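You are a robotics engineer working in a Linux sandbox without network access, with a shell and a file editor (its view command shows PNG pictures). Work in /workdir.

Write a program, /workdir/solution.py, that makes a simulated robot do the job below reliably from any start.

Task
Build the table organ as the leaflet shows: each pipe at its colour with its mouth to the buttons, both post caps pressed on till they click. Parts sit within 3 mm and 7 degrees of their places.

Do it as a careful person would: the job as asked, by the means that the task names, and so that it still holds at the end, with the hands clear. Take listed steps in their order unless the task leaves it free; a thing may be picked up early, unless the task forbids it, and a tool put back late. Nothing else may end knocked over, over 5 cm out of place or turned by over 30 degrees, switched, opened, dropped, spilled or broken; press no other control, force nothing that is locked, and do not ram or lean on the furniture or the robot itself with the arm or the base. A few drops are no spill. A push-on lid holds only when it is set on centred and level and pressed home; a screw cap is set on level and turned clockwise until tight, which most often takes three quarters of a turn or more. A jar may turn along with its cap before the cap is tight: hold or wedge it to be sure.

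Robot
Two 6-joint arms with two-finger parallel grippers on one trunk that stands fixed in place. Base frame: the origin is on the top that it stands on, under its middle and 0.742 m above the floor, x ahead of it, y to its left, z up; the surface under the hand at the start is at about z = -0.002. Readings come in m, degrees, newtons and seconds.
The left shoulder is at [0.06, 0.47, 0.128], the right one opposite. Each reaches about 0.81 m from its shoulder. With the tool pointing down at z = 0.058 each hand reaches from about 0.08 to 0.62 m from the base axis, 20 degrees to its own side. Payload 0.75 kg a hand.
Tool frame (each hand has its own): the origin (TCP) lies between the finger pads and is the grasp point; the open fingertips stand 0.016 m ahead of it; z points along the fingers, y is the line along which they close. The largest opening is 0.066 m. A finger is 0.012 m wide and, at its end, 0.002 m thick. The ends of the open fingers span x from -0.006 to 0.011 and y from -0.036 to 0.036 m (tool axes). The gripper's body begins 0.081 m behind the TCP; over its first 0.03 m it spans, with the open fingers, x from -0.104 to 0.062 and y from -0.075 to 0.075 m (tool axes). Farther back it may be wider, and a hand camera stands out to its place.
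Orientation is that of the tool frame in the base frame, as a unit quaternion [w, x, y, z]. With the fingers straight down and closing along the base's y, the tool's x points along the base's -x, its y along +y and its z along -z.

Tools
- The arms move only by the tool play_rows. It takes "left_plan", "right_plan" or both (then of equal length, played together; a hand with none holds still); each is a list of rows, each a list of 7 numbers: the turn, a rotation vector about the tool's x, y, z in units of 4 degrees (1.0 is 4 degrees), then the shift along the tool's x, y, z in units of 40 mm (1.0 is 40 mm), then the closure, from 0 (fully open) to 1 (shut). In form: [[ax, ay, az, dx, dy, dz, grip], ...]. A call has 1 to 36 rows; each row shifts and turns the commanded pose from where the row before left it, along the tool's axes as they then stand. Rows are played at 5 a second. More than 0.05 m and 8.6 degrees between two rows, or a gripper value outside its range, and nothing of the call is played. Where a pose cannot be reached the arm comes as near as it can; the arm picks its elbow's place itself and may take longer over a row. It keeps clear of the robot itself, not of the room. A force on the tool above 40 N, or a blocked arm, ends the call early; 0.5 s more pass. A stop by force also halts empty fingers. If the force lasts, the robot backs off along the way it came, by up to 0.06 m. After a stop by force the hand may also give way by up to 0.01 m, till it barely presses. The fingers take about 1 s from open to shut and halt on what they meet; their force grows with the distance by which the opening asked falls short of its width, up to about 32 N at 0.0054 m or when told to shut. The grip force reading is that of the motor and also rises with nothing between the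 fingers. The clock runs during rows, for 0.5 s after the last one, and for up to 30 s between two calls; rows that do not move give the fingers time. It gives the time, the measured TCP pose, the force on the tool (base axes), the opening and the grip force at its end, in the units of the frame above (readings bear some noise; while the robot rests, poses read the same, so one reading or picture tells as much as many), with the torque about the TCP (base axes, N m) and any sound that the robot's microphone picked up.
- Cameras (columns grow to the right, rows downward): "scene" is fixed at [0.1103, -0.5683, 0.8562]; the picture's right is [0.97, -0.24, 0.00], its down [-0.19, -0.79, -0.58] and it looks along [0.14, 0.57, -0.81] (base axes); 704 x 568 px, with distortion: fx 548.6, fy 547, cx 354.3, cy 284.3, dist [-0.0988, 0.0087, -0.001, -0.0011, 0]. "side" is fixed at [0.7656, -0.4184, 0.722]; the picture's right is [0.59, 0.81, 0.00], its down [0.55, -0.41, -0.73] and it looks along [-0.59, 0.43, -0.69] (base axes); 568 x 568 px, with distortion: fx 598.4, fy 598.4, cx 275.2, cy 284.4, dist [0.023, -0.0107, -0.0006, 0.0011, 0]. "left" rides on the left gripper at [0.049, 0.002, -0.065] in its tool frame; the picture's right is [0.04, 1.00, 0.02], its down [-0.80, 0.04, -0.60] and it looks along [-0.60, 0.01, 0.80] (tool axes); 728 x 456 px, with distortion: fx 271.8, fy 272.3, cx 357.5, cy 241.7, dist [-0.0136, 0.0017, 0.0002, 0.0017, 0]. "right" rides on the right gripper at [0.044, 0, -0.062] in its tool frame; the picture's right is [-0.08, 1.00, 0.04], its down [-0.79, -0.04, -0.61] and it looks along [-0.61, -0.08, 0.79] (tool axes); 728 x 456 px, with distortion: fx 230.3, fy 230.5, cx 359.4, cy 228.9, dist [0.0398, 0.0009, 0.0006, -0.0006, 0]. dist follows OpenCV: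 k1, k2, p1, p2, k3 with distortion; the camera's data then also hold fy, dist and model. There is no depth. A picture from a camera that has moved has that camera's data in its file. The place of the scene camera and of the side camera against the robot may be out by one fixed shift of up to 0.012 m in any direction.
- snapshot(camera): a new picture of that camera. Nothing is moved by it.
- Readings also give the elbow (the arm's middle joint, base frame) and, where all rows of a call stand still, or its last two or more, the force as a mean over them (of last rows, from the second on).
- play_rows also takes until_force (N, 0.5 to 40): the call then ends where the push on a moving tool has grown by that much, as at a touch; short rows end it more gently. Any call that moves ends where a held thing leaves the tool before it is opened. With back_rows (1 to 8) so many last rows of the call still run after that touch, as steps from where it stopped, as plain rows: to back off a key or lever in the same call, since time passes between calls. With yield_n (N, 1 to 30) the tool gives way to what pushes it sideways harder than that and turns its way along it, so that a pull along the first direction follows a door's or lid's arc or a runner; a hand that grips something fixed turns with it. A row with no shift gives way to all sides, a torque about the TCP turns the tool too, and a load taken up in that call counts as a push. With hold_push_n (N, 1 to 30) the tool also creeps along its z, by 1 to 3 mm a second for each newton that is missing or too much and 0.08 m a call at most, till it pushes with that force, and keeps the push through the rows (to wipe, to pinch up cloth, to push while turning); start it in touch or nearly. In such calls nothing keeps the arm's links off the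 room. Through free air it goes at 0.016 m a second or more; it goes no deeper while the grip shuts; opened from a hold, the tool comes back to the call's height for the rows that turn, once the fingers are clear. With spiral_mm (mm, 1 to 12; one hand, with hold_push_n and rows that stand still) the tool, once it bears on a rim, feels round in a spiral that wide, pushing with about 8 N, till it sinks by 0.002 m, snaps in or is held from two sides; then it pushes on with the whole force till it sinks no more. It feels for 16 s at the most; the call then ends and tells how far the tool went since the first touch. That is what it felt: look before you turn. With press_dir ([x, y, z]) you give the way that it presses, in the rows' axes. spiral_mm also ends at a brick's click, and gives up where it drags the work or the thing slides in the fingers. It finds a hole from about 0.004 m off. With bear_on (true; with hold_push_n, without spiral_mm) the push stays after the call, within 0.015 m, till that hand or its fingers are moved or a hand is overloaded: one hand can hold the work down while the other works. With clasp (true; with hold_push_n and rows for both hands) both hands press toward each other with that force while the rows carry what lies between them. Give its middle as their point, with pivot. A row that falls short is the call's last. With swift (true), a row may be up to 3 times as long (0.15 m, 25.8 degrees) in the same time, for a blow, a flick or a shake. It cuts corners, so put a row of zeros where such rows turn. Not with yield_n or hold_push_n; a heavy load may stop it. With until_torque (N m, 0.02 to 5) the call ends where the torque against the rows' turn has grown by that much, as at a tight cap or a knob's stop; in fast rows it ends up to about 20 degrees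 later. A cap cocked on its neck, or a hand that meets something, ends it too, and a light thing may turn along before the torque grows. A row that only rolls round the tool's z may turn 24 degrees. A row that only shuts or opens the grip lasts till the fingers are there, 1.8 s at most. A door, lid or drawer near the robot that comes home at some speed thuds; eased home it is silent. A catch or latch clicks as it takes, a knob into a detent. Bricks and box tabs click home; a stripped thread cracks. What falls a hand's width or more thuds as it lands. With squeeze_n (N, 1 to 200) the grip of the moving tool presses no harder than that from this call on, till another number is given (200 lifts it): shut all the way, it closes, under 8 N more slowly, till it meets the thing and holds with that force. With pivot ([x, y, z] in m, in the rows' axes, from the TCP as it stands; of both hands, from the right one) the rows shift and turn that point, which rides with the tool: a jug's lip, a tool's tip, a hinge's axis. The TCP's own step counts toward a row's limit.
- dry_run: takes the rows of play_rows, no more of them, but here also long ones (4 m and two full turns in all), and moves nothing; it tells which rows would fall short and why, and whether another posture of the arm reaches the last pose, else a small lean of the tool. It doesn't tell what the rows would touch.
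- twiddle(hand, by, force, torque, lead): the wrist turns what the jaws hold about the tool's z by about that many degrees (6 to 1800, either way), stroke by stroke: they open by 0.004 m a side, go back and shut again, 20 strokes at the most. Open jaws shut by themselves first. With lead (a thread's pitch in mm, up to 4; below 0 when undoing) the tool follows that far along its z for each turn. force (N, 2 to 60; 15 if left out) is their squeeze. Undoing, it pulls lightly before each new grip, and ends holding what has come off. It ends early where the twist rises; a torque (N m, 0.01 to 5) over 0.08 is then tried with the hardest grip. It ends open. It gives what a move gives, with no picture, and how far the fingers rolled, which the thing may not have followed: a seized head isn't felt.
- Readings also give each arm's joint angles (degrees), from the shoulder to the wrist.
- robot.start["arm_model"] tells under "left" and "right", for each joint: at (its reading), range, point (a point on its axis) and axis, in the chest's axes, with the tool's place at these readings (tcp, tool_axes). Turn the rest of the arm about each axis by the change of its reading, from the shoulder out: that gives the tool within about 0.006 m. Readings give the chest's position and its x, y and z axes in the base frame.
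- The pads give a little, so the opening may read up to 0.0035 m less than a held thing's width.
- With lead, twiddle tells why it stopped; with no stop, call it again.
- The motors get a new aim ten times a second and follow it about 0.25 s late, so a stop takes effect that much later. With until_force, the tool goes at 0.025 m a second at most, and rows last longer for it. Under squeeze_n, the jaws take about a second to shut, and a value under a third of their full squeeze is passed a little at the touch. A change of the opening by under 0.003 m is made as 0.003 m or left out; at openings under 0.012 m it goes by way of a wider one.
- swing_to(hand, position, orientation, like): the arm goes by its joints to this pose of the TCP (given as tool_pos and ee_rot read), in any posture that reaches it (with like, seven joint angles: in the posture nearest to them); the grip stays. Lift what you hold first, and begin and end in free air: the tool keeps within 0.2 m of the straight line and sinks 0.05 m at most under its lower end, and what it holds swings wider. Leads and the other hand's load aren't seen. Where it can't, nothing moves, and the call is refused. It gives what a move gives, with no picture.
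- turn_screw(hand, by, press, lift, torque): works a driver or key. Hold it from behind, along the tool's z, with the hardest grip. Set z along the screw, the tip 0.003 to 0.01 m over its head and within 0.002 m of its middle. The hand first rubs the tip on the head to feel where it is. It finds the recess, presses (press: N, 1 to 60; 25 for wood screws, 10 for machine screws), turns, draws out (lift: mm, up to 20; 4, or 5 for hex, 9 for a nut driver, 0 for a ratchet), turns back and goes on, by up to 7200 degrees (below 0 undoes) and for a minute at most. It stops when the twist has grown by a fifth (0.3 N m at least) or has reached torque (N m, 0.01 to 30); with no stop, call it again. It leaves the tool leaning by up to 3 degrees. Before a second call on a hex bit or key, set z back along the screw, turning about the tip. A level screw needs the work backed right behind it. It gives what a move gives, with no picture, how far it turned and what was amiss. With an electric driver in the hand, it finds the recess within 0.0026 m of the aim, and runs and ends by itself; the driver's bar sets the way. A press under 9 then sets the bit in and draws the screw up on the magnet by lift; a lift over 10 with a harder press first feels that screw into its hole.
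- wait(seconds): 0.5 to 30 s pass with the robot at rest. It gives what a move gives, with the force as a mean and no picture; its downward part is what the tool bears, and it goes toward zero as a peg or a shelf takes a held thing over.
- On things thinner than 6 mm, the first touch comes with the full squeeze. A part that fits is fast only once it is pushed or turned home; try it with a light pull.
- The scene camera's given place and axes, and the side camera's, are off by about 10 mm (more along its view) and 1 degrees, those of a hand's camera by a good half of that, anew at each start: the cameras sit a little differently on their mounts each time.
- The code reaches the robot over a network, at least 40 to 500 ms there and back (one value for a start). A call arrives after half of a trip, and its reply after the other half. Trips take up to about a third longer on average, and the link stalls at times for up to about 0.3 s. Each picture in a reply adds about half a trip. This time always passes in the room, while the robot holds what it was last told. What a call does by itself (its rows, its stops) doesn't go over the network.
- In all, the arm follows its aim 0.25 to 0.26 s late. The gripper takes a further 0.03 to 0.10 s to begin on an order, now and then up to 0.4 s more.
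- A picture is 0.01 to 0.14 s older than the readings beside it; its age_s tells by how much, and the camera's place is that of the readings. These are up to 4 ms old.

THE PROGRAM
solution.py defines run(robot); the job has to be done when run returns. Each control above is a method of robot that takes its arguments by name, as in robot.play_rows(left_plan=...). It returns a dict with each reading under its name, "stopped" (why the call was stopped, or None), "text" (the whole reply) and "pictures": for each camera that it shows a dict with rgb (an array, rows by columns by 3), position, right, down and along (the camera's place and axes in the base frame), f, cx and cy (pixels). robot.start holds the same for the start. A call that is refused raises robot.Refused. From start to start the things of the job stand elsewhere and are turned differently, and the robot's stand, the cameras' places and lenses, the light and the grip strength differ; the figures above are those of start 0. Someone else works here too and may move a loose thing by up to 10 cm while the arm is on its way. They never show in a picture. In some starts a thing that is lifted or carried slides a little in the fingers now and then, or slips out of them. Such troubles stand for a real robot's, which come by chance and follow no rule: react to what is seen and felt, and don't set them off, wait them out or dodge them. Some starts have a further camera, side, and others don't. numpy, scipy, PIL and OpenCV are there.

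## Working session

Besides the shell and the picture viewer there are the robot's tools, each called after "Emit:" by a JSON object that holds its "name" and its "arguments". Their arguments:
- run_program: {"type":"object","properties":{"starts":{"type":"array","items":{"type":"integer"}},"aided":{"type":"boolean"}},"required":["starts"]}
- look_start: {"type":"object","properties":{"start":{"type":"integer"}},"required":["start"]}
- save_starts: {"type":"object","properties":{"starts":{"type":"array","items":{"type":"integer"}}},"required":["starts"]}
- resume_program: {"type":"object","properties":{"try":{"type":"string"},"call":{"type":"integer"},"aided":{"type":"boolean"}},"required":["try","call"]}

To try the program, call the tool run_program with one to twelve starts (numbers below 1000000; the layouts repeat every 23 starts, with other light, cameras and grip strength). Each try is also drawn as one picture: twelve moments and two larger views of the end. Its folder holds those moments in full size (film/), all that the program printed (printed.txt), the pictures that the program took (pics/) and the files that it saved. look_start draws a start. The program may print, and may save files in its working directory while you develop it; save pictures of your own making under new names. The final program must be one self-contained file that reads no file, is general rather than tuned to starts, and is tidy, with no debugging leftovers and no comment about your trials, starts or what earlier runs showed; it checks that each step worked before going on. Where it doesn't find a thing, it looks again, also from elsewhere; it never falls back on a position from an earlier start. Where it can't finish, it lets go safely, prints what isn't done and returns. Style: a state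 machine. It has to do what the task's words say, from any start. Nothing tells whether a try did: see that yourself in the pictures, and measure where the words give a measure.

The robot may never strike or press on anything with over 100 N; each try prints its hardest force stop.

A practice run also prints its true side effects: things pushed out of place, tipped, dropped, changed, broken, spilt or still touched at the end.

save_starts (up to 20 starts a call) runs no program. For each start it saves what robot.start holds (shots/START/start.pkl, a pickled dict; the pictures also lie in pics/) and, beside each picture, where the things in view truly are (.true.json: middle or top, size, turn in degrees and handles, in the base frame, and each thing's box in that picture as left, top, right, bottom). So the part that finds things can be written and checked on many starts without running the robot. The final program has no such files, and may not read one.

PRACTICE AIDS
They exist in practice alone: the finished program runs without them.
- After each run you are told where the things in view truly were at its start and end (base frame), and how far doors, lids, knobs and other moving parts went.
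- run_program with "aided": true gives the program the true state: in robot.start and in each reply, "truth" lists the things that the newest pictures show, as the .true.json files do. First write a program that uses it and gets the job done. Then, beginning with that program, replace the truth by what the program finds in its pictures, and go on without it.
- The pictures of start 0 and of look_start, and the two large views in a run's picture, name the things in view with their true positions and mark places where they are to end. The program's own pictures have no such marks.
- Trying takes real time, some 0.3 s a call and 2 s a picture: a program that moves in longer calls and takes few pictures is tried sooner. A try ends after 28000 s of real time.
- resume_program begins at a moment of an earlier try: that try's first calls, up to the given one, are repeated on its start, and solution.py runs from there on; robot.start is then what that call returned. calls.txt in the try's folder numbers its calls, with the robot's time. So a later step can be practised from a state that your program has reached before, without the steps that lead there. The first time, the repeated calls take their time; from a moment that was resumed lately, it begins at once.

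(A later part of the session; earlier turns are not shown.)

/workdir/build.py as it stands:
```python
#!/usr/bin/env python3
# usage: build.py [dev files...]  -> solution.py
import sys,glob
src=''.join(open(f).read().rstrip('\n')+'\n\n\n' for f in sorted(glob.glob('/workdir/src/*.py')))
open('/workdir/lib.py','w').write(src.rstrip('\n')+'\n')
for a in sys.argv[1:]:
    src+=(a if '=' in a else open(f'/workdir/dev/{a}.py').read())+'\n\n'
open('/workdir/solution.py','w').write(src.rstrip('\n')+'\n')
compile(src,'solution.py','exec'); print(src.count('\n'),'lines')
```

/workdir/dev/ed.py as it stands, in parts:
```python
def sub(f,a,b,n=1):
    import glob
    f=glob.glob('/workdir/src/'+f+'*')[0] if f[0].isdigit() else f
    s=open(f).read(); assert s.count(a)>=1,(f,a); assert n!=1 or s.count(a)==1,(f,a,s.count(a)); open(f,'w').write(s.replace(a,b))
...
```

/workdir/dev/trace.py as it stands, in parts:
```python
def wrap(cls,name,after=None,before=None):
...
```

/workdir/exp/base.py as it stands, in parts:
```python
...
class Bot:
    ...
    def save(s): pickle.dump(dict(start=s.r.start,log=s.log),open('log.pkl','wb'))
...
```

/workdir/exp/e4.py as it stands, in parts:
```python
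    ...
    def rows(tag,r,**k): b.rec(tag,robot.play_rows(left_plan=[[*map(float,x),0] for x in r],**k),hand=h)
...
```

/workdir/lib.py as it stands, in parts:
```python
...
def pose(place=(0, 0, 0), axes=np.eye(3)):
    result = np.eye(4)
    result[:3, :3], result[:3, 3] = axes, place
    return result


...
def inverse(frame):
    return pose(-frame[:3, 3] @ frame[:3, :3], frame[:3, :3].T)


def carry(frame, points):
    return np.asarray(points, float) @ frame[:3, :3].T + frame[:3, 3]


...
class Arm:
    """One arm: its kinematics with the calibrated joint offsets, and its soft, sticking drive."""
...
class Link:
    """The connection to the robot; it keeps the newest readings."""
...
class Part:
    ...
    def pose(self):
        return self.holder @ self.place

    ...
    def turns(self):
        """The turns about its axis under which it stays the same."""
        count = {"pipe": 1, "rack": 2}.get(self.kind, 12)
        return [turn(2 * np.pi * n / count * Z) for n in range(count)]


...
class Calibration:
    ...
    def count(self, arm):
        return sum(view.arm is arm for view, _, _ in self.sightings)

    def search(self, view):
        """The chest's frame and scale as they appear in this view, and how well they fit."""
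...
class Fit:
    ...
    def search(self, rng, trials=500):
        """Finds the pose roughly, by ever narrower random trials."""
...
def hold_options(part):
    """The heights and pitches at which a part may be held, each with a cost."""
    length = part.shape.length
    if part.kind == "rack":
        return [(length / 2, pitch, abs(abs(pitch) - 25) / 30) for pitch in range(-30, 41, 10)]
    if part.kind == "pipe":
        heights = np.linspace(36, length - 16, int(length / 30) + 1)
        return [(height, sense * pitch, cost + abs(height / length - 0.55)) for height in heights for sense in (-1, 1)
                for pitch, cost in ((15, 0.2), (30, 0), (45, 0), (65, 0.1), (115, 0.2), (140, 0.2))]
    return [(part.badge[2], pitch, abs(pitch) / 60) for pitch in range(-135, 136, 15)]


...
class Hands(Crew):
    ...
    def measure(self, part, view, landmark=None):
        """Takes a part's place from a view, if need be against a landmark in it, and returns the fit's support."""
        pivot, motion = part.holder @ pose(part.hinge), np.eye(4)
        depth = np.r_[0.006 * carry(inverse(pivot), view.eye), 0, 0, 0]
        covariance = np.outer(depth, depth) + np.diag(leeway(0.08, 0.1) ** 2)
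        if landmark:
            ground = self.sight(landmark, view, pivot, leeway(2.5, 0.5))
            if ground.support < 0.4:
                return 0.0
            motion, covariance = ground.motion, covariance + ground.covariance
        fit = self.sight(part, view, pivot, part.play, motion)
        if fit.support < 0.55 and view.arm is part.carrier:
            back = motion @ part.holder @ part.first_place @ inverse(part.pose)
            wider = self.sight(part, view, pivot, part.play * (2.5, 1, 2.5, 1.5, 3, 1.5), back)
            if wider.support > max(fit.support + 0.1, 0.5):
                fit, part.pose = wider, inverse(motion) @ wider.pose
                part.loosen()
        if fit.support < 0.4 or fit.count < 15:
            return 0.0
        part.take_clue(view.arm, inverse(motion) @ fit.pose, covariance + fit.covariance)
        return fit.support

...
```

```bash
cd /workdir && cat dev/vf.py && cat src/50_view.py | sed -n 1,110p
```

```text
# vf.py run cols size pics...   (pic or pic:half or pic:f for full)
from tools import *
def loadall(f):
    f=open(f,'rb'); out=[]
    try:
        while 1: out.append(pickle.load(f))
    except Exception: return out
def openrun(run):
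    r=Run(run); S=loadall(f'/workdir/runs/{run}/states.pkl'); r.S=S; r.F=loadall(f'/workdir/runs/{run}/fits.pkl')
    if S:
        d=S[0]; sc=r.c.scene; sc.chest,sc.scale=d['chest'],d['scale']
        for a,e in zip(r.c.arms,d['arms']): a.__dict__.update(e)
    return r
if __name__=='__main__':
    r=openrun(sys.argv[1]); cols,size=int(sys.argv[2]),int(sys.argv[3]); sc=r.c.scene
    shapes={p.name:p.shape for p in kit_parts(sc.scale)}; shapes['chest chest']=shapes['brown chest']=chest_shape(sc.scale); ims=[];lab=[]
    for a in sys.argv[4:]:
        p,_,h=a.partition(':'); p=int(p); v=r.view(p); last={}
        for f in r.F:
            if f[2]==p: last[f[1]]=f
        items=[(shapes[f[1]],f[3],Obstacles(f[5])) for f in last.values() if f[3] is not None]
        if h=='f' or not items: ims.append(draw(v,items,364,size,np.array([364,228]))[int(size*.18):int(size*.82)])
        else: ims.append(draw(v,items[::-1],float(h) if h else None,size))
        lab.append('%d%s '%(p,v.arm.side[0])+' '.join('%.2f'%f[4] for f in last.values()))
    mont(ims,'/workdir/tmp/m.png',cols,None,lab)
# ---------------------------------------------------------------- pictures

class View:
    """A picture of a hand's camera, with the robot's posture at that moment."""

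    def __init__(self, arm, picture, scene):
        self.arm, self.scene, self.rgb = arm, scene, np.ascontiguousarray(picture["rgb"], np.uint8)
        self.focal = np.array([picture["f"], picture.get("fy", picture["f"])])
        self.centre = np.array([picture["cx"], picture["cy"]]) - 0.5
        self.distortion = np.array(picture.get("dist", np.zeros(5)), float)
        self.read_joints, self.read_pose = arm.read_joints, camera_pose(picture)
        self.relocate()
        solids = [solid for each in scene.arms for solid in each.solids()]
        self.robot = [solid for solid in solids if Obstacles([solid]).gaps(self.eye[None])[0] > 9]
        self.limbs = Obstacles(self.robot)

    def relocate(self):
        self.pose = self.arm.correction(self.read_joints) @ self.read_pose @ self.arm.mount_fix
        self.eye = self.pose[:3, 3]

    def depth(self, points):
        return (points - self.eye) @ self.pose[:3, 2]

    def flatten(self, points):
        local = (points - self.eye) @ self.pose[:3, :3]
        return local[..., :2] / np.maximum(local[..., 2:], 2.0)

    def project(self, points):
        flat = self.flatten(points)
        x, y = flat[..., 0], flat[..., 1]
        k1, k2, p1, p2, k3 = self.distortion
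        r = np.minimum(x * x + y * y, 4.5)
        gain = 1 + r * (k1 + r * (k2 + r * k3)) + np.clip(2 * (p1 * y + p2 * x), -0.1, 0.1)
        return np.stack([x * gain + p2 * r, y * gain + p1 * r], -1) * self.focal + self.centre

    def rays(self, pixels):
        seen = ((np.array(pixels, float) - self.centre) / self.focal).reshape(-1, 1, 2)
        flat = cv2.undistortPointsIter(seen, np.eye(3), self.distortion, None, None, (3, 30, 1e-8))[:, 0]
        return unit(np.c_[flat, np.ones(len(flat))] @ self.pose[:3, :3].T)

    def on_level(self, pixels, height):
        rays = self.rays(pixels)
        return self.eye + rays * (height - self.eye[2]) / np.minimum(rays[:, 2:], -1e-3)

    def frames(self, pixels, border=3):
        return np.all((pixels > border) & (pixels < np.array(self.rgb.shape[1::-1]) - 1 - border), -1)

    def sample(self, image, pixels):
        """The image's values at these pixels; it may be finer than the picture."""
        zoom = image.shape[0] / self.rgb.shape[0]
        grid = ((np.clip(pixels, -9, 9999) + 0.5) * zoom - 0.5).astype(np.float32).reshape(len(pixels), -1, 2)
        values = cv2.remap(image, grid, None, cv2.INTER_LINEAR, borderMode=cv2.BORDER_REPLICATE)
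        return values.reshape(pixels.shape[:-1] + image.shape[2:]).astype(np.float32)

    @cached_property
    def unmasked(self):
        """One where the picture does not show the robot."""
        mask = np.ones(self.rgb.shape[:2], np.uint8)
        for solid in self.robot:
            points = skin(solid, 5 if norm(solid - self.eye).min() < 100 else 60)
            points = points[self.depth(points) > 4]
            if len(points) > 2:
                cv2.fillConvexPoly(mask, cv2.convexHull(self.project(points).astype(np.int32)), 0)
        return cv2.erode(mask, np.ones((7, 7), np.uint8))

    @cached_property
    def slopes(self):
        """The colours, and their change to the right and downward."""
        image = blurred(self.rgb, 0.7) + 18
        return image, cv2.Sobel(image, -1, 1, 0, scale=1 / 8), cv2.Sobel(image, -1, 0, 1, scale=1 / 8)

    @cached_property
    def grain(self):
        """How strong an edge has to be to stand out."""
        image, right, _ = self.slopes
        return 0.02 + 2 * np.median(norm(right / image)[self.unmasked > 0])

    @cached_property
    def edge_distances(self):
        """For each of twelve directions, the distance to the next such edge in quarter pixels."""
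        image, right, down = self.slopes
        slope = np.sqrt(np.square((right + 1j * down) / blurred(image, 2)).sum(-1)) * (100 / self.grain)
        edges = cv2.Canny(slope.real.astype(np.int16), slope.imag.astype(np.int16), 80, 150, L2gradient=True)
        angles = 2 * np.angle(slope)
        bare = [(edges == 0) | (np.cos(angles - n * np.pi / 6) < 0.75) for n in range(12)]
        return np.array([np.minimum(4 * cv2.distanceTransform(mask.astype(np.uint8), cv2.DIST_L2, 3), 255)
                         for mask in bare], np.uint8)

    def edge_offsets(self, pixels, normals, reach):
        """How far along its normal the edge lies from each pixel; nan where there is none."""
        steps = np.arange(-reach - 1, reach + 1.1, 0.5)
        lines = pixels[:, None] + steps[:, None] * normals[:, None]
        image, right, down = (self.sample(layer, lines) for layer in self.slopes)
        strengths = norm((right * normals[:, None, :1] + down * normals[:, None, 1:]) / image.mean(1, keepdims=True))
        middle, before, after = strengths[:, 2:-2], strengths[:, :-4], strengths[:, 4:]
        peaks = (middle >= np.maximum(strengths[:, 1:-3], strengths[:, 3:-1])) & (middle > 0.7 * self.grain)
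        best = np.arange(len(pixels)), (peaks * np.sqrt(middle) / (1 + (1.5 * steps[2:-2] / reach) ** 2)).argmax(1)
        fine = np.clip((after - before) / np.maximum(4 * middle - 2 * before - 2 * after, 1e-6), -0.5, 0.5)
        return np.where(peaks, steps[2:-2] + fine, np.nan)[best]

    @cached_property
    def colours(self):
        """For each colour of the camera's palette and for brass, where the picture at half size has it."""
        tints = tint(cv2.resize(blurred(self.rgb, 0.8), None, fx=0.5, fy=0.5))
        palette = {name: np.median(samples, 0) for name, samples in self.arm.palette.items()}
        nearest = np.argmin([np.minimum(norm(tints - tint(0.95 * colour)), norm(tints - tint(0.55 * colour)))
                             for colour in palette.values()], 0)
        brown, yellow = tint(palette["chest"])[1:], tint(palette["yellow"])[1:]
        gold = (tints[..., 1:] - brown) @ (yellow - brown) / norm(yellow - brown) ** 2
        around = cv2.morphologyEx(blurred(gold, 2), cv2.MORPH_OPEN, np.ones((35, 35)))
```

```bash
cd /workdir && ./py dev/vf.py 019_start7 4 300 188:70 189:70 191:70 192:45 && cp tmp/m.png tmp/m1.png && ./py dev/vf.py 019_start8 4 300 281:50 283:50 287:50 282:70 && python3 -c "
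from PIL import Image
a,b=Image.open('/workdir/tmp/m1.png'),Image.open('/workdir/tmp/m.png')
c=Image.new('RGB',(a.width,a.height+b.height)); c.paste(a,(0,0)); c.paste(b,(0,a.height)); c.save('/workdir/tmp/m.png')"
```

```text
(no output)
```

View /workdir/tmp/m.png

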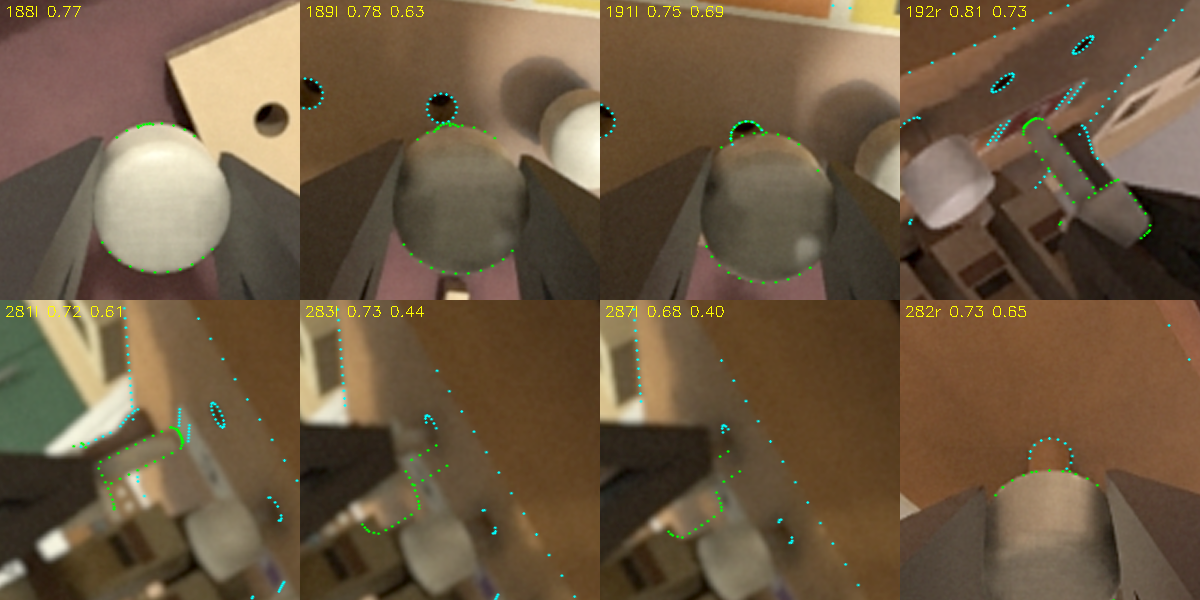

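```bash
cd /workdir && python3 - <<'E'
import re,glob,numpy as np
D={}
for f in sorted(glob.glob('/workdir/runs/019_start*/log.txt')):
    st=None
    for l in open(f):
        if 'STATE' in l: st=l.split()[4]
        m=re.search(r'sight \w+ (\w+) \w \d+ ([\d.]+) (\d+) \[(.*)\]',l)
        if m and st in('lower','present') and m[1]!='chest':
            c=np.array(m[4].split(),float)/(3,2,3,2,5,2)
            D.setdefault(m[1],[]).append((float(m[2]),c@c))
for k,v in D.items():
    v=np.array(v); print(k)
    print(np.histogram2d(v[:,1],v[:,0],[[0,.5,1,2,4,8,99],[0,.3,.35,.4,.45,.5,.55,.6,.7,.8,1]])[0].astype(int))
E
cat dev/ed.py
```

```text
rack
[[ 12   1   0   0   1   5   9  49 139 250]
 [  0   0   0   1   1   0   4   7  15  41]
 [  0   0   0   0   0   0   2   1   4  11]
 [  0   0   0   0   0   0   0   0   1   4]
 [  1   0   0   0   0   0   0   1   0   3]
 [  0   0   0   0   0   0   0   0   0   0]]
cap
[[ 0  0  0  0  1  6  1 19 27  0]
 [ 0  0  0  0  0  0  4 11  8  0]
 [ 0  0  0  0  0  2  1  3  4  0]
 [ 0  0  0  0  0  1  1  4  4  0]
 [ 0  0  0  0  0  0  0  2  0  0]
 [ 0  0  0  0  0  0  2  0  0  0]]
pipe
[[ 5  0  0  0  1  3  7 50 95 52]
 [ 0  0  0  0  1  0  5 14 90 34]
 [ 0  0  0  0  0  0  3 12 40 27]
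 [ 0  0  0  0  0  0  0  5 11  5]
 [ 0  0  0  0  0  0  2  0  1  2]
 [ 0  0  0  0  0  0  0  0  0  0]]
button
[[  4   0   1   2   5   7  10  78 108  15]
 [  0   0   1   2   4   2   5  32  40   8]
 [  0   0   0   0   0   4   4  18  40   2]
 [  0   0   0   0   1   0   0   7  16   6]
 [  0   0   0   2   0   1   1   3   6   0]
 [  0   0   0   0   0   0   0   0   2   0]]
def sub(f,a,b,n=1):
    import glob
    f=glob.glob('/workdir/src/'+f+'*')[0] if f[0].isdigit() else f
    s=open(f).read(); assert s.count(a)>=1,(f,a); assert n!=1 or s.count(a)==1,(f,a,s.count(a)); open(f,'w').write(s.replace(a,b))
def put(f,name,text):
    """replace the def/class of this name by text"""
    import glob,re
    f=glob.glob('/workdir/src/'+f+'*')[0] if f[0].isdigit() else f
    L=open(f).read().split('\n'); hits=[i for i,l in enumerate(L) if re.match(r'\s*(def|class) '+name+r'\b',l)]; assert len(hits)==1,(name,hits)
    i=hits[0]; ind=len(L[i])-len(L[i].lstrip()); j=i+1
    while j<len(L) and (not L[j].strip() or len(L[j])-len(L[j].lstrip())>ind): j+=1
    while not L[j-1].strip(): j-=1
    if not text:
        while L[i-1].strip().startswith('@'): i-=1
        while j<len(L)-1 and not L[j].strip(): j+=1
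    open(f,'w').write('\n'.join(L[:i]+(text.strip('\n').split('\n') if text else [])+L[j:]))
```

```bash
cd /workdir && cat > tmp/e1.py <<'E'
from ed import *
sub('80',"if fit.support < 0.4 or fit.count < 15:","if fit.support < 0.4 + min(0.03 * fit.change @ fit.change, 0.16) or fit.count < 15:")
sub('75',"""    return [(part.badge[2], pitch, abs(pitch) / 60) for pitch in range(-135, 136, 15)]
""","""    return [(part.badge[2], pitch, abs(pitch) / 60 if part.kind == "cap" else abs(abs(pitch) - 33) / 25 + (pitch < 0) / 3)
            for pitch in range(-135, 136, 15)]
""")
sub('30',"""{"pipe": 1, "rack": 2}.get(self.kind, 12)""","""{"pipe": 1, "rack": 2}.get(self.kind, 24)""")
E
./py tmp/e1.py; grep -H STOPPED runs/01[0-9]_*/log.txt | grep -v "it sank" | sed 's#runs/##; s#/log.txt##' | cut -c1-190 | awk '{k=$0; gsub(/[0-9.-]+/,"",k); if(c[k]++<4) print}' | head -40; grep -H "left the fingers\|missed" runs/01[0-9]_*/log.txt | cut -c1-140 | head -20
```

```text
011_start0:  74  170.1 p23  STOPPED play_rows stopped in row 18 (right hand): the force on the tool passed its limit at 49 N (the readings are from after the stop); the commanded pose is now
017_start3:  15  405.3 p4   STOPPED play_rows stopped in row 12 (right hand): the force on the tool passed its limit at 40 N (the readings are from after the stop); the commanded pose is now
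017_start3:  17  409.4 p4   STOPPED play_rows stopped in row 14 (right hand): the force on the tool passed its limit at 40 N (the readings are from after the stop); the commanded pose is now
018_start0: 563 1051.2 p151 STOPPED play_rows stopped in row 6 (right hand): the held thing left the tool; the commanded pose is now the measured one
runs/018_start2/log.txt: 197  446.2 p61  SETBACK pick the fingers missed the brass cap
runs/018_start5/log.txt: 212  457.1 p68  SETBACK pick the fingers missed the brass cap
```

```bash
cd /workdir && ./lg 018_start0 550 610 "travel|  sight|TEXT|  line" | head -40; cat src/65_find.py
```

```text
550 p150 chain r(h5 p-60 a-180) resting r(h9 p-45 a180)
550 p150 STATE lay_down right cap cpu 233
556 p150 STATE pick right cap cpu 233
556 p150 chain r(h9 p-45 a180)
559 p151 confirm True [-1.3 1.6 0.2] [0.6 0.8 -1.0] [-151.5 -156.1 -35.3]
562 p151 grip r 15.60
563 p151 STOPPED play_rows stopped in row 6 (right hand): the held thing left the tool; the commanded pose is now the measured one
563 p151 SETBACK play the right arm was stopped: stopped in row 6 (right hand): the held thing left the tool; the commanded pose is now the measured one
563 p151 STATE recover right cap cpu 234
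567 p151 STATE pick green pipe cpu 234
570 p152 mouth True [0. -0.3 -0.3 -0.1] [0.4 -0.3 -0.3 -0.1]
570 p152 chain l(h100 p-30 a90)
574 p153 confirm True [-1.5 0.1 -1.7] [-0.3 0.4 1.8] [33.3 209.3 -48.5]
577 p153 grip l 17.50
578 p153 STATE plan green pipe cpu 235
579 p154 chain l(h98 p-29 a90)
579 p154 STATE present green pipe cpu 235
582 p155 measure own [0.9 2.0 47.4 0.6 -2.2 -0.6] d [0.0 -0.4 0.0] doubt 4.01
586 p156 mouth True [0.4 -0.3 -0.3 -0.1] [3.4 -0.3 -0.3 -0.1]
589 p157 measure r [3.5 -1.8 47.2 -0.1 -0.3 -1.1] d [1.5 0.3 0.3] doubt 0.99
589 p157 STATE lower green pipe cpu 236
591 p158 measure own [0.4 -0.5 11.1 -0.4 0.5 -0.3] d [-0.1 -0.1 0.] doubt 4.03
592 p159 measure r [2.3 0.1 11.0 -1.1 0.1 -0.4] d [1.4 0.3 0.0] doubt 1.25
596 p159 STOPPED play_rows stopped in row 3 (left hand): it sank and bears again, or is held from two sides; the commanded pose is now the measured one
597 p159 feel moved [3.9 -2.1 -23.8]
598 p160 measure own [2.9 -1.9 -24.3 0.5 -1.4 0.0] d [0.0 0.2 0.0] doubt 4.07
599 p161 measure r [1.6 1.0 -23.5 1.1 -2.9 0.5] d [-0.4 -0.1 0.1] doubt 0.91
603 p161 STOPPED play_rows stopped in row 3 (left hand): it sank and bears again, or is held from two sides; the commanded pose is now the measured one
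604 p161 feel moved [0.3 -0.4 -21.5]
605 p162 measure own [1.1 0.1 -48.5 -0.2 -0.5 -0.3] d [0.0 0.4 0.0] doubt 3.77
606 p163 measure r [1.1 0.4 -48.3 -0.2 -0.6 -0.2] d [0.1 0.0 -0.0] doubt 1.03
606 p163 STATE release green pipe cpu 237
610 p165 measure l [-0.1 0.7 -49.7 0.0 -0.7 0.3] d [-0.0 0. -0.2] doubt 0.70
610 p165 measure r [-0.0 0.2 -47.9 0.0 -0.2 0.4] d [0.7 0.1 -0.3] doubt 0.43
610 p165 STATE pick yellow pipe cpu 238
# ---------------------------------------------------------------- finding loose parts

BLOB_SIZES = 1.4 * 1.5 ** np.arange(7)
FIELD = np.array([(-400, -560, -60), (200, 560, 200)])


def plausible(scene, part, points, screens, upright):
    """Whether the badge of a part at rest can be at these points."""
    local, gaps = carry(inverse(scene.chest), points), screens.gaps(points)
    inside = np.all((local > FIELD[0]) & (local < FIELD[1]), 1) & (gaps > 4)
    inside &= (local[:, 0] < 100 * scene.scale) | (np.abs(local[:, 1]) > 330 * scene.scale)
    if upright:
        return inside & (np.abs(points[:, 2] - scene.ground(points) - part.badge[2]) < (8 if part.round else 15))
    return inside & (gaps < (15 if part.round else 90))


def badge_places(scene, part, views, screens, upright):
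    """Places where the views agree on a patch of the part's colour and size, the likeliest first."""
    layers, points = [], [np.zeros((1, 3))]
    for view in views:
        mask = view.mask(part.colour)
        for badge in scene.badges_like(part):
            if view.depth(badge) > 30:
                radius = int(7 * view.focal[0] / view.depth(badge))
                cv2.circle(mask, (view.project(badge) / 2).astype(int).tolist(), radius, 0, -1)
        layers.append(np.array([blurred(mask, size) - blurred(mask, 2.2 * size) for size in BLOB_SIZES]))
        best = layers[-1].max(0)
        peaks = np.argwhere((best == cv2.dilate(best, np.ones((9, 9)))) & (best > 0.15))
        if len(peaks):
            rays = view.rays(2 * peaks[np.argsort(-best[tuple(peaks.T)])[:25], ::-1] + 0.5)
            points.append(np.vstack(view.eye + np.geomspace(50, 520, 160)[:, None, None] * rays))
    points = np.vstack(points)
    points = points[plausible(scene, part, points, screens, upright)]
    sums, counts = np.zeros(len(points)), np.ones(len(points))
    for view, layer in zip(views, layers):
        shown = view.shows(points, screens) & (norm(points - view.eye) < 520)
        columns, rows = (view.project(points[shown]) / 2 + 0.25).astype(int).T
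        sizes = 2.6 * view.focal[0] / view.depth(points[shown])
        sums[shown] += layer[np.abs(np.log(sizes[:, None] / BLOB_SIZES)).argmin(1), rows, columns]
        counts[shown] += 1
    scores = sums / counts
    while len(scores) and scores.max() > 0.12:
        point = points[scores.argmax()]
        yield point
        scores[norm(points - point) < 20] = 0


def resting_poses(scene, part, badge, upright):
    """The ways in which a part can stand, or else lie, with its badge at this place."""
    azimuths = np.arange(0, 360, 12 if part.kind == "pipe" else 30) * DEG + turn_of(scene.chest)[2]
    height, leans = badge[2] - scene.ground(badge), []
    if -14 < height - part.badge[2] < 18:
        leans += [(azimuth, 0.0) for azimuth in (azimuths[:8] if part.kind == "pipe" else [0.0])]
    if not upright and part.round:
        leans += [(0.0, np.pi)] + [(azimuth, (90 if part.kind == "cap" else 85) * DEG) for azimuth in azimuths]
    if not upright and part.kind == "pipe" and height < 90:
        for azimuth in azimuths:
            rise = badge[2] - 8 - scene.ground(badge - 0.7 * part.badge[2] * heading(azimuth))
            leans.append((azimuth, np.pi / 2))
            if abs(rise) > 12:
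                leans.append((azimuth, np.arccos(min(rise / part.badge[2], 1))))
    return [pose(badge, spin_z(azimuth) @ spin_y(lean)) @ pose(-part.badge) for azimuth, lean in leans]


def tumbled_poses(scene, part, view):
    """The ways in which a small part can rest with its badge where it is expected in this view."""
    badge = carry(part.pose, part.badge)
    levels = scene.ground(badge) + np.array([part.shape.width / 2, part.badge[2]])[:1 if part.kind == "cap" else 2]
    badges = [badge] + [view.on_level(view.project(badge), level)[0] for level in levels if abs(level - badge[2]) > 4]
    return [frame for badge in badges for frame in resting_poses(scene, part, badge, False)]


def rack_poses(scene, part, views):
    """Where the rack's outline fits the views best, lying flat on the mat or on the chest."""
    xs, ys = (np.arange(*FIELD[:, n], 2.5) for n in range(2))
    top, found = part.shape.points[part.shape.points[:, 2] > part.shape.length - 0.1], []
    for level in (MAT_LEVEL + 8, MAT_LEVEL, 0):
        frame = scene.chest @ pose(scene.scale * level * Z)
        plans = [view.plan(frame @ pose(part.shape.length * Z), xs, ys) for view in views]
        edges = sum(valid * np.minimum(norm(np.dstack(np.gradient(np.log(colours + 12), axis=(0, 1)))), 0.25)
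                    for colours, valid in plans) / (0.5 + sum(valid for _, valid in plans))
        edges = blurred(edges, 0.5) - blurred(edges, 3)
        for yaw in np.arange(-90, 90, 2) * DEG:
            cells = np.round((top @ spin_z(yaw).T)[:, :2] / 2.5).astype(int)
            half = np.abs(cells).max(0) + 4
            drawing = np.zeros(2 * half + 1)
            drawing[tuple((cells + half).T)] = 0.2
            score, cell = best_match(edges, blurred(drawing, 0.8) - blurred(drawing, 3))
            found.append((score, frame @ pose((*(FIELD[0, :2] + 2.5 * cell), 0), spin_z(yaw))))
    return [guess for _, guess in sorted(found, key=lambda entry: -entry[0])[:5]]


def nearest_views(views, points, screens, count=3):
    shares = [view.shows(points, screens).mean() / norm(view.eye - points.mean(0)) for view in views]
    return [views[n] for n in np.argsort(shares)[::-1][:count] if shares[n] > 0]


def coloured_share(part, frame, views, screens):
    """How much of the part's badge has the part's colour in these views."""
    if part.kind == "rack":
        return 0.5
    points = carry(frame, part.badge + skin(column(8 if part.kind == "pipe" else 4, (-4, 4)), 4))
    seen = [view.sample(view.mask(part.colour), view.project(points))[view.shows(points, screens)] for view in views]
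    return np.concatenate([[0.0], *seen]).mean()


def convincing(part, frame, support, views, screens):
    if support < part.sure - (0.07 if part.round else 0.15):
        return False
    share = coloured_share(part, frame, views, screens)
    return share > 0.2 and support + 0.2 * share > 0.58


def best_fit(part, guesses, views, screens, rng):
    """The best of the guesses as the first view shows it, and its support in all of them."""
    def fitted(guess, view):
        spreads = leeway(3.5, 7 if part.kind == "cap" else 4)
        return Fit(part.shape, guess, pose(carry(guess, part.badge)), spreads, view, screens).search(rng).refine()

    fits = sorted((fitted(guess, view) for guess in guesses for view in views[:1]), key=lambda fit: -fit.support)
    rated = []
    for fit in fits[:5]:
        each = [fit] + [fitted(fit.pose, view) for view in views[1:]]
        rated.append((fit.pose, np.average([one.support for one in each], weights=[one.count + 1 for one in each])))
    return max(rated, key=lambda entry: entry[1], default=(None, 0.0))


def candidates(scene, part, views, screens, upright):
    """Places where the part may be, each with the poses that it may have there."""
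    if part.kind == "rack":
        guesses = rack_poses(scene, part, views)
        yield carry(guesses[0], part.shape.skin), guesses
        return
    badges = itertools.islice(badge_places(scene, part, views, screens, upright), 15 if upright else 6)
    if part.kind == "pipe":
        tops = [scene.at(x, y, MAT_LEVEL) + part.badge for x, y in POCKETS]
        badges = [top for top in tops if coloured_share(part, pose(top - part.badge), views, screens) > 0.15] + list(badges)
    for badge in badges:
        yield badge[None], resting_poses(scene, part, badge, upright)


def detect(scene, part, views, upright, ruled_out, rng):
    """The pose of a loose part that these views show, or None."""
    screens, taken = Obstacles(scene.solids([part])), [*scene.badges_like(part), *ruled_out]
    for points, guesses in candidates(scene, part, views, screens, upright):
        nearest = nearest_views(views, points, screens)
        frame, support = best_fit(part, guesses, nearest, screens, rng)
        if convincing(part, frame, support, nearest, screens):
            body = carry(frame, np.linspace(part.shape.middle, part.badge, 5))
            if screens.gaps(body).mean() > 2 and all(norm(body[-1] - badge) > 17 for badge in taken):
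                return frame
    return None


def mouth_points(scene, frame, face):
    """Three points on a face of a pipe where its mouth would be and three above, and the way that it faces."""
    side = frame @ turn(face * np.pi / 2 * Z)
    points = [(-10, y, MOUTH + z) for z in (0.4, 10) for y in (-3.5, 0, 3.5)]
    return carry(side, scene.scale * np.array(points)), -side[:3, 0]


def over_rim(scene, points):
    """The points, raised a little where the rim of a pocket would only just seem to hide them."""
    return points + np.clip(scene.chest[2, 3] + 2 - points[:, 2:], 0, 9) * Z


def mouth_shade(scene, frame, face, view):
    """How bright the darkest slot near a mouth's place is, against the wood above it and beside it."""
    grid = [[(-10, y, MOUTH + z) for y in (-4, 0, 4, -8.5, 8.5)] for z in range(-9, 12)]
    pixels = view.project(carry(frame @ turn(face * np.pi / 2 * Z), scene.scale * np.array(grid)))
    shades = view.sample(view.rgb, pixels).mean(-1) + 1
    bands = shades[:-2] + shades[1:-1] + shades[2:]
    slots = bands[:-7, :3].max(1)
    return np.min(slots / bands[7:, :3].mean(1) + slots / bands[:-7, 3:].mean(1)) / 2


def note_mouth(scene, part, frame, view, screens):
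    """Adds what a view shows of the four faces of a pipe to the votes on where its mouth is."""
    for face in range(4):
        points, facing = mouth_points(scene, frame, face)
        way = view.eye - points[1]
        if facing @ unit(way) > 0.25 and view.shows(over_rim(scene, points), screens).all():
            weight = facing @ unit(way) * (150 / norm(way)) * (3 if part.carrier else 1)
            vote = weight * np.clip((0.68 - mouth_shade(scene, frame, face, view)) / 0.18, -1, 1)
            part.votes[face] = np.clip(part.votes[face] + vote, -6, 6)
```

```bash
cd /workdir && cat > dev/drop.py <<'E'
# practice only: lets go of carried parts at random moments to exercise the recovery states
_main=main
def main(robot):
    rng=np.random.default_rng(int(abs(robot.start['left_tool_pos'][0])*1e4)+globals().get('SEED',0))
    span_={'rack':35,'cap':70,'pipe':420,'button':300}
    due={k:sorted(rng.integers(2,span_[k]*globals().get('SPAN',1),DROPS.count(k[0]))) for k in span_}; count=dict.fromkeys(span_,0); arms={}
    init=Arm.__init__
    def init2(s,link,side): init(s,link,side); arms[side]=s
    Arm.__init__=init2
    call=Link.call
    def call2(s,control,**k):
        if control=='play_rows' and len(k)==1:
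            (key,rows),=k.items(); arm=arms[key[:-5]]; p=arm.load
            if p and rows[0][6]==1 and np.abs(np.array(rows)[:,:6]).max()>0:
                n=due[p.kind][0]-count[p.kind] if due[p.kind] else 99; count[p.kind]+=len(rows)
                if n<len(rows):
                    due[p.kind].pop(0); g=1-(p.shape.width+4)/66
                    call(s,control,**{key:rows[:max(n,1)]})
                    log('DROP',p.name,'at',carry(inverse(B[0].scene.chest),p.middle)/B[0].scene.scale,p.pose[:3,2])
                    call(s,control,**{key:[[0]*6+[g]]*3}); call(s,control,**{key:[[0]*6+[1]]*2})
                    return 'the held thing left the tool'
        return call(s,control,**k)
    Link.call=call2
    B=[]; wrap(Builder,'work',before=B.append)
    _main(robot)
E
sed -i 's/SETBACK|REFUSED|Error/SETBACK|DROP|Error/' sb
python3 build.py rec trace drop "TMAX=4500; DROPS='cppbb'"
```

```text
2407 lines
```

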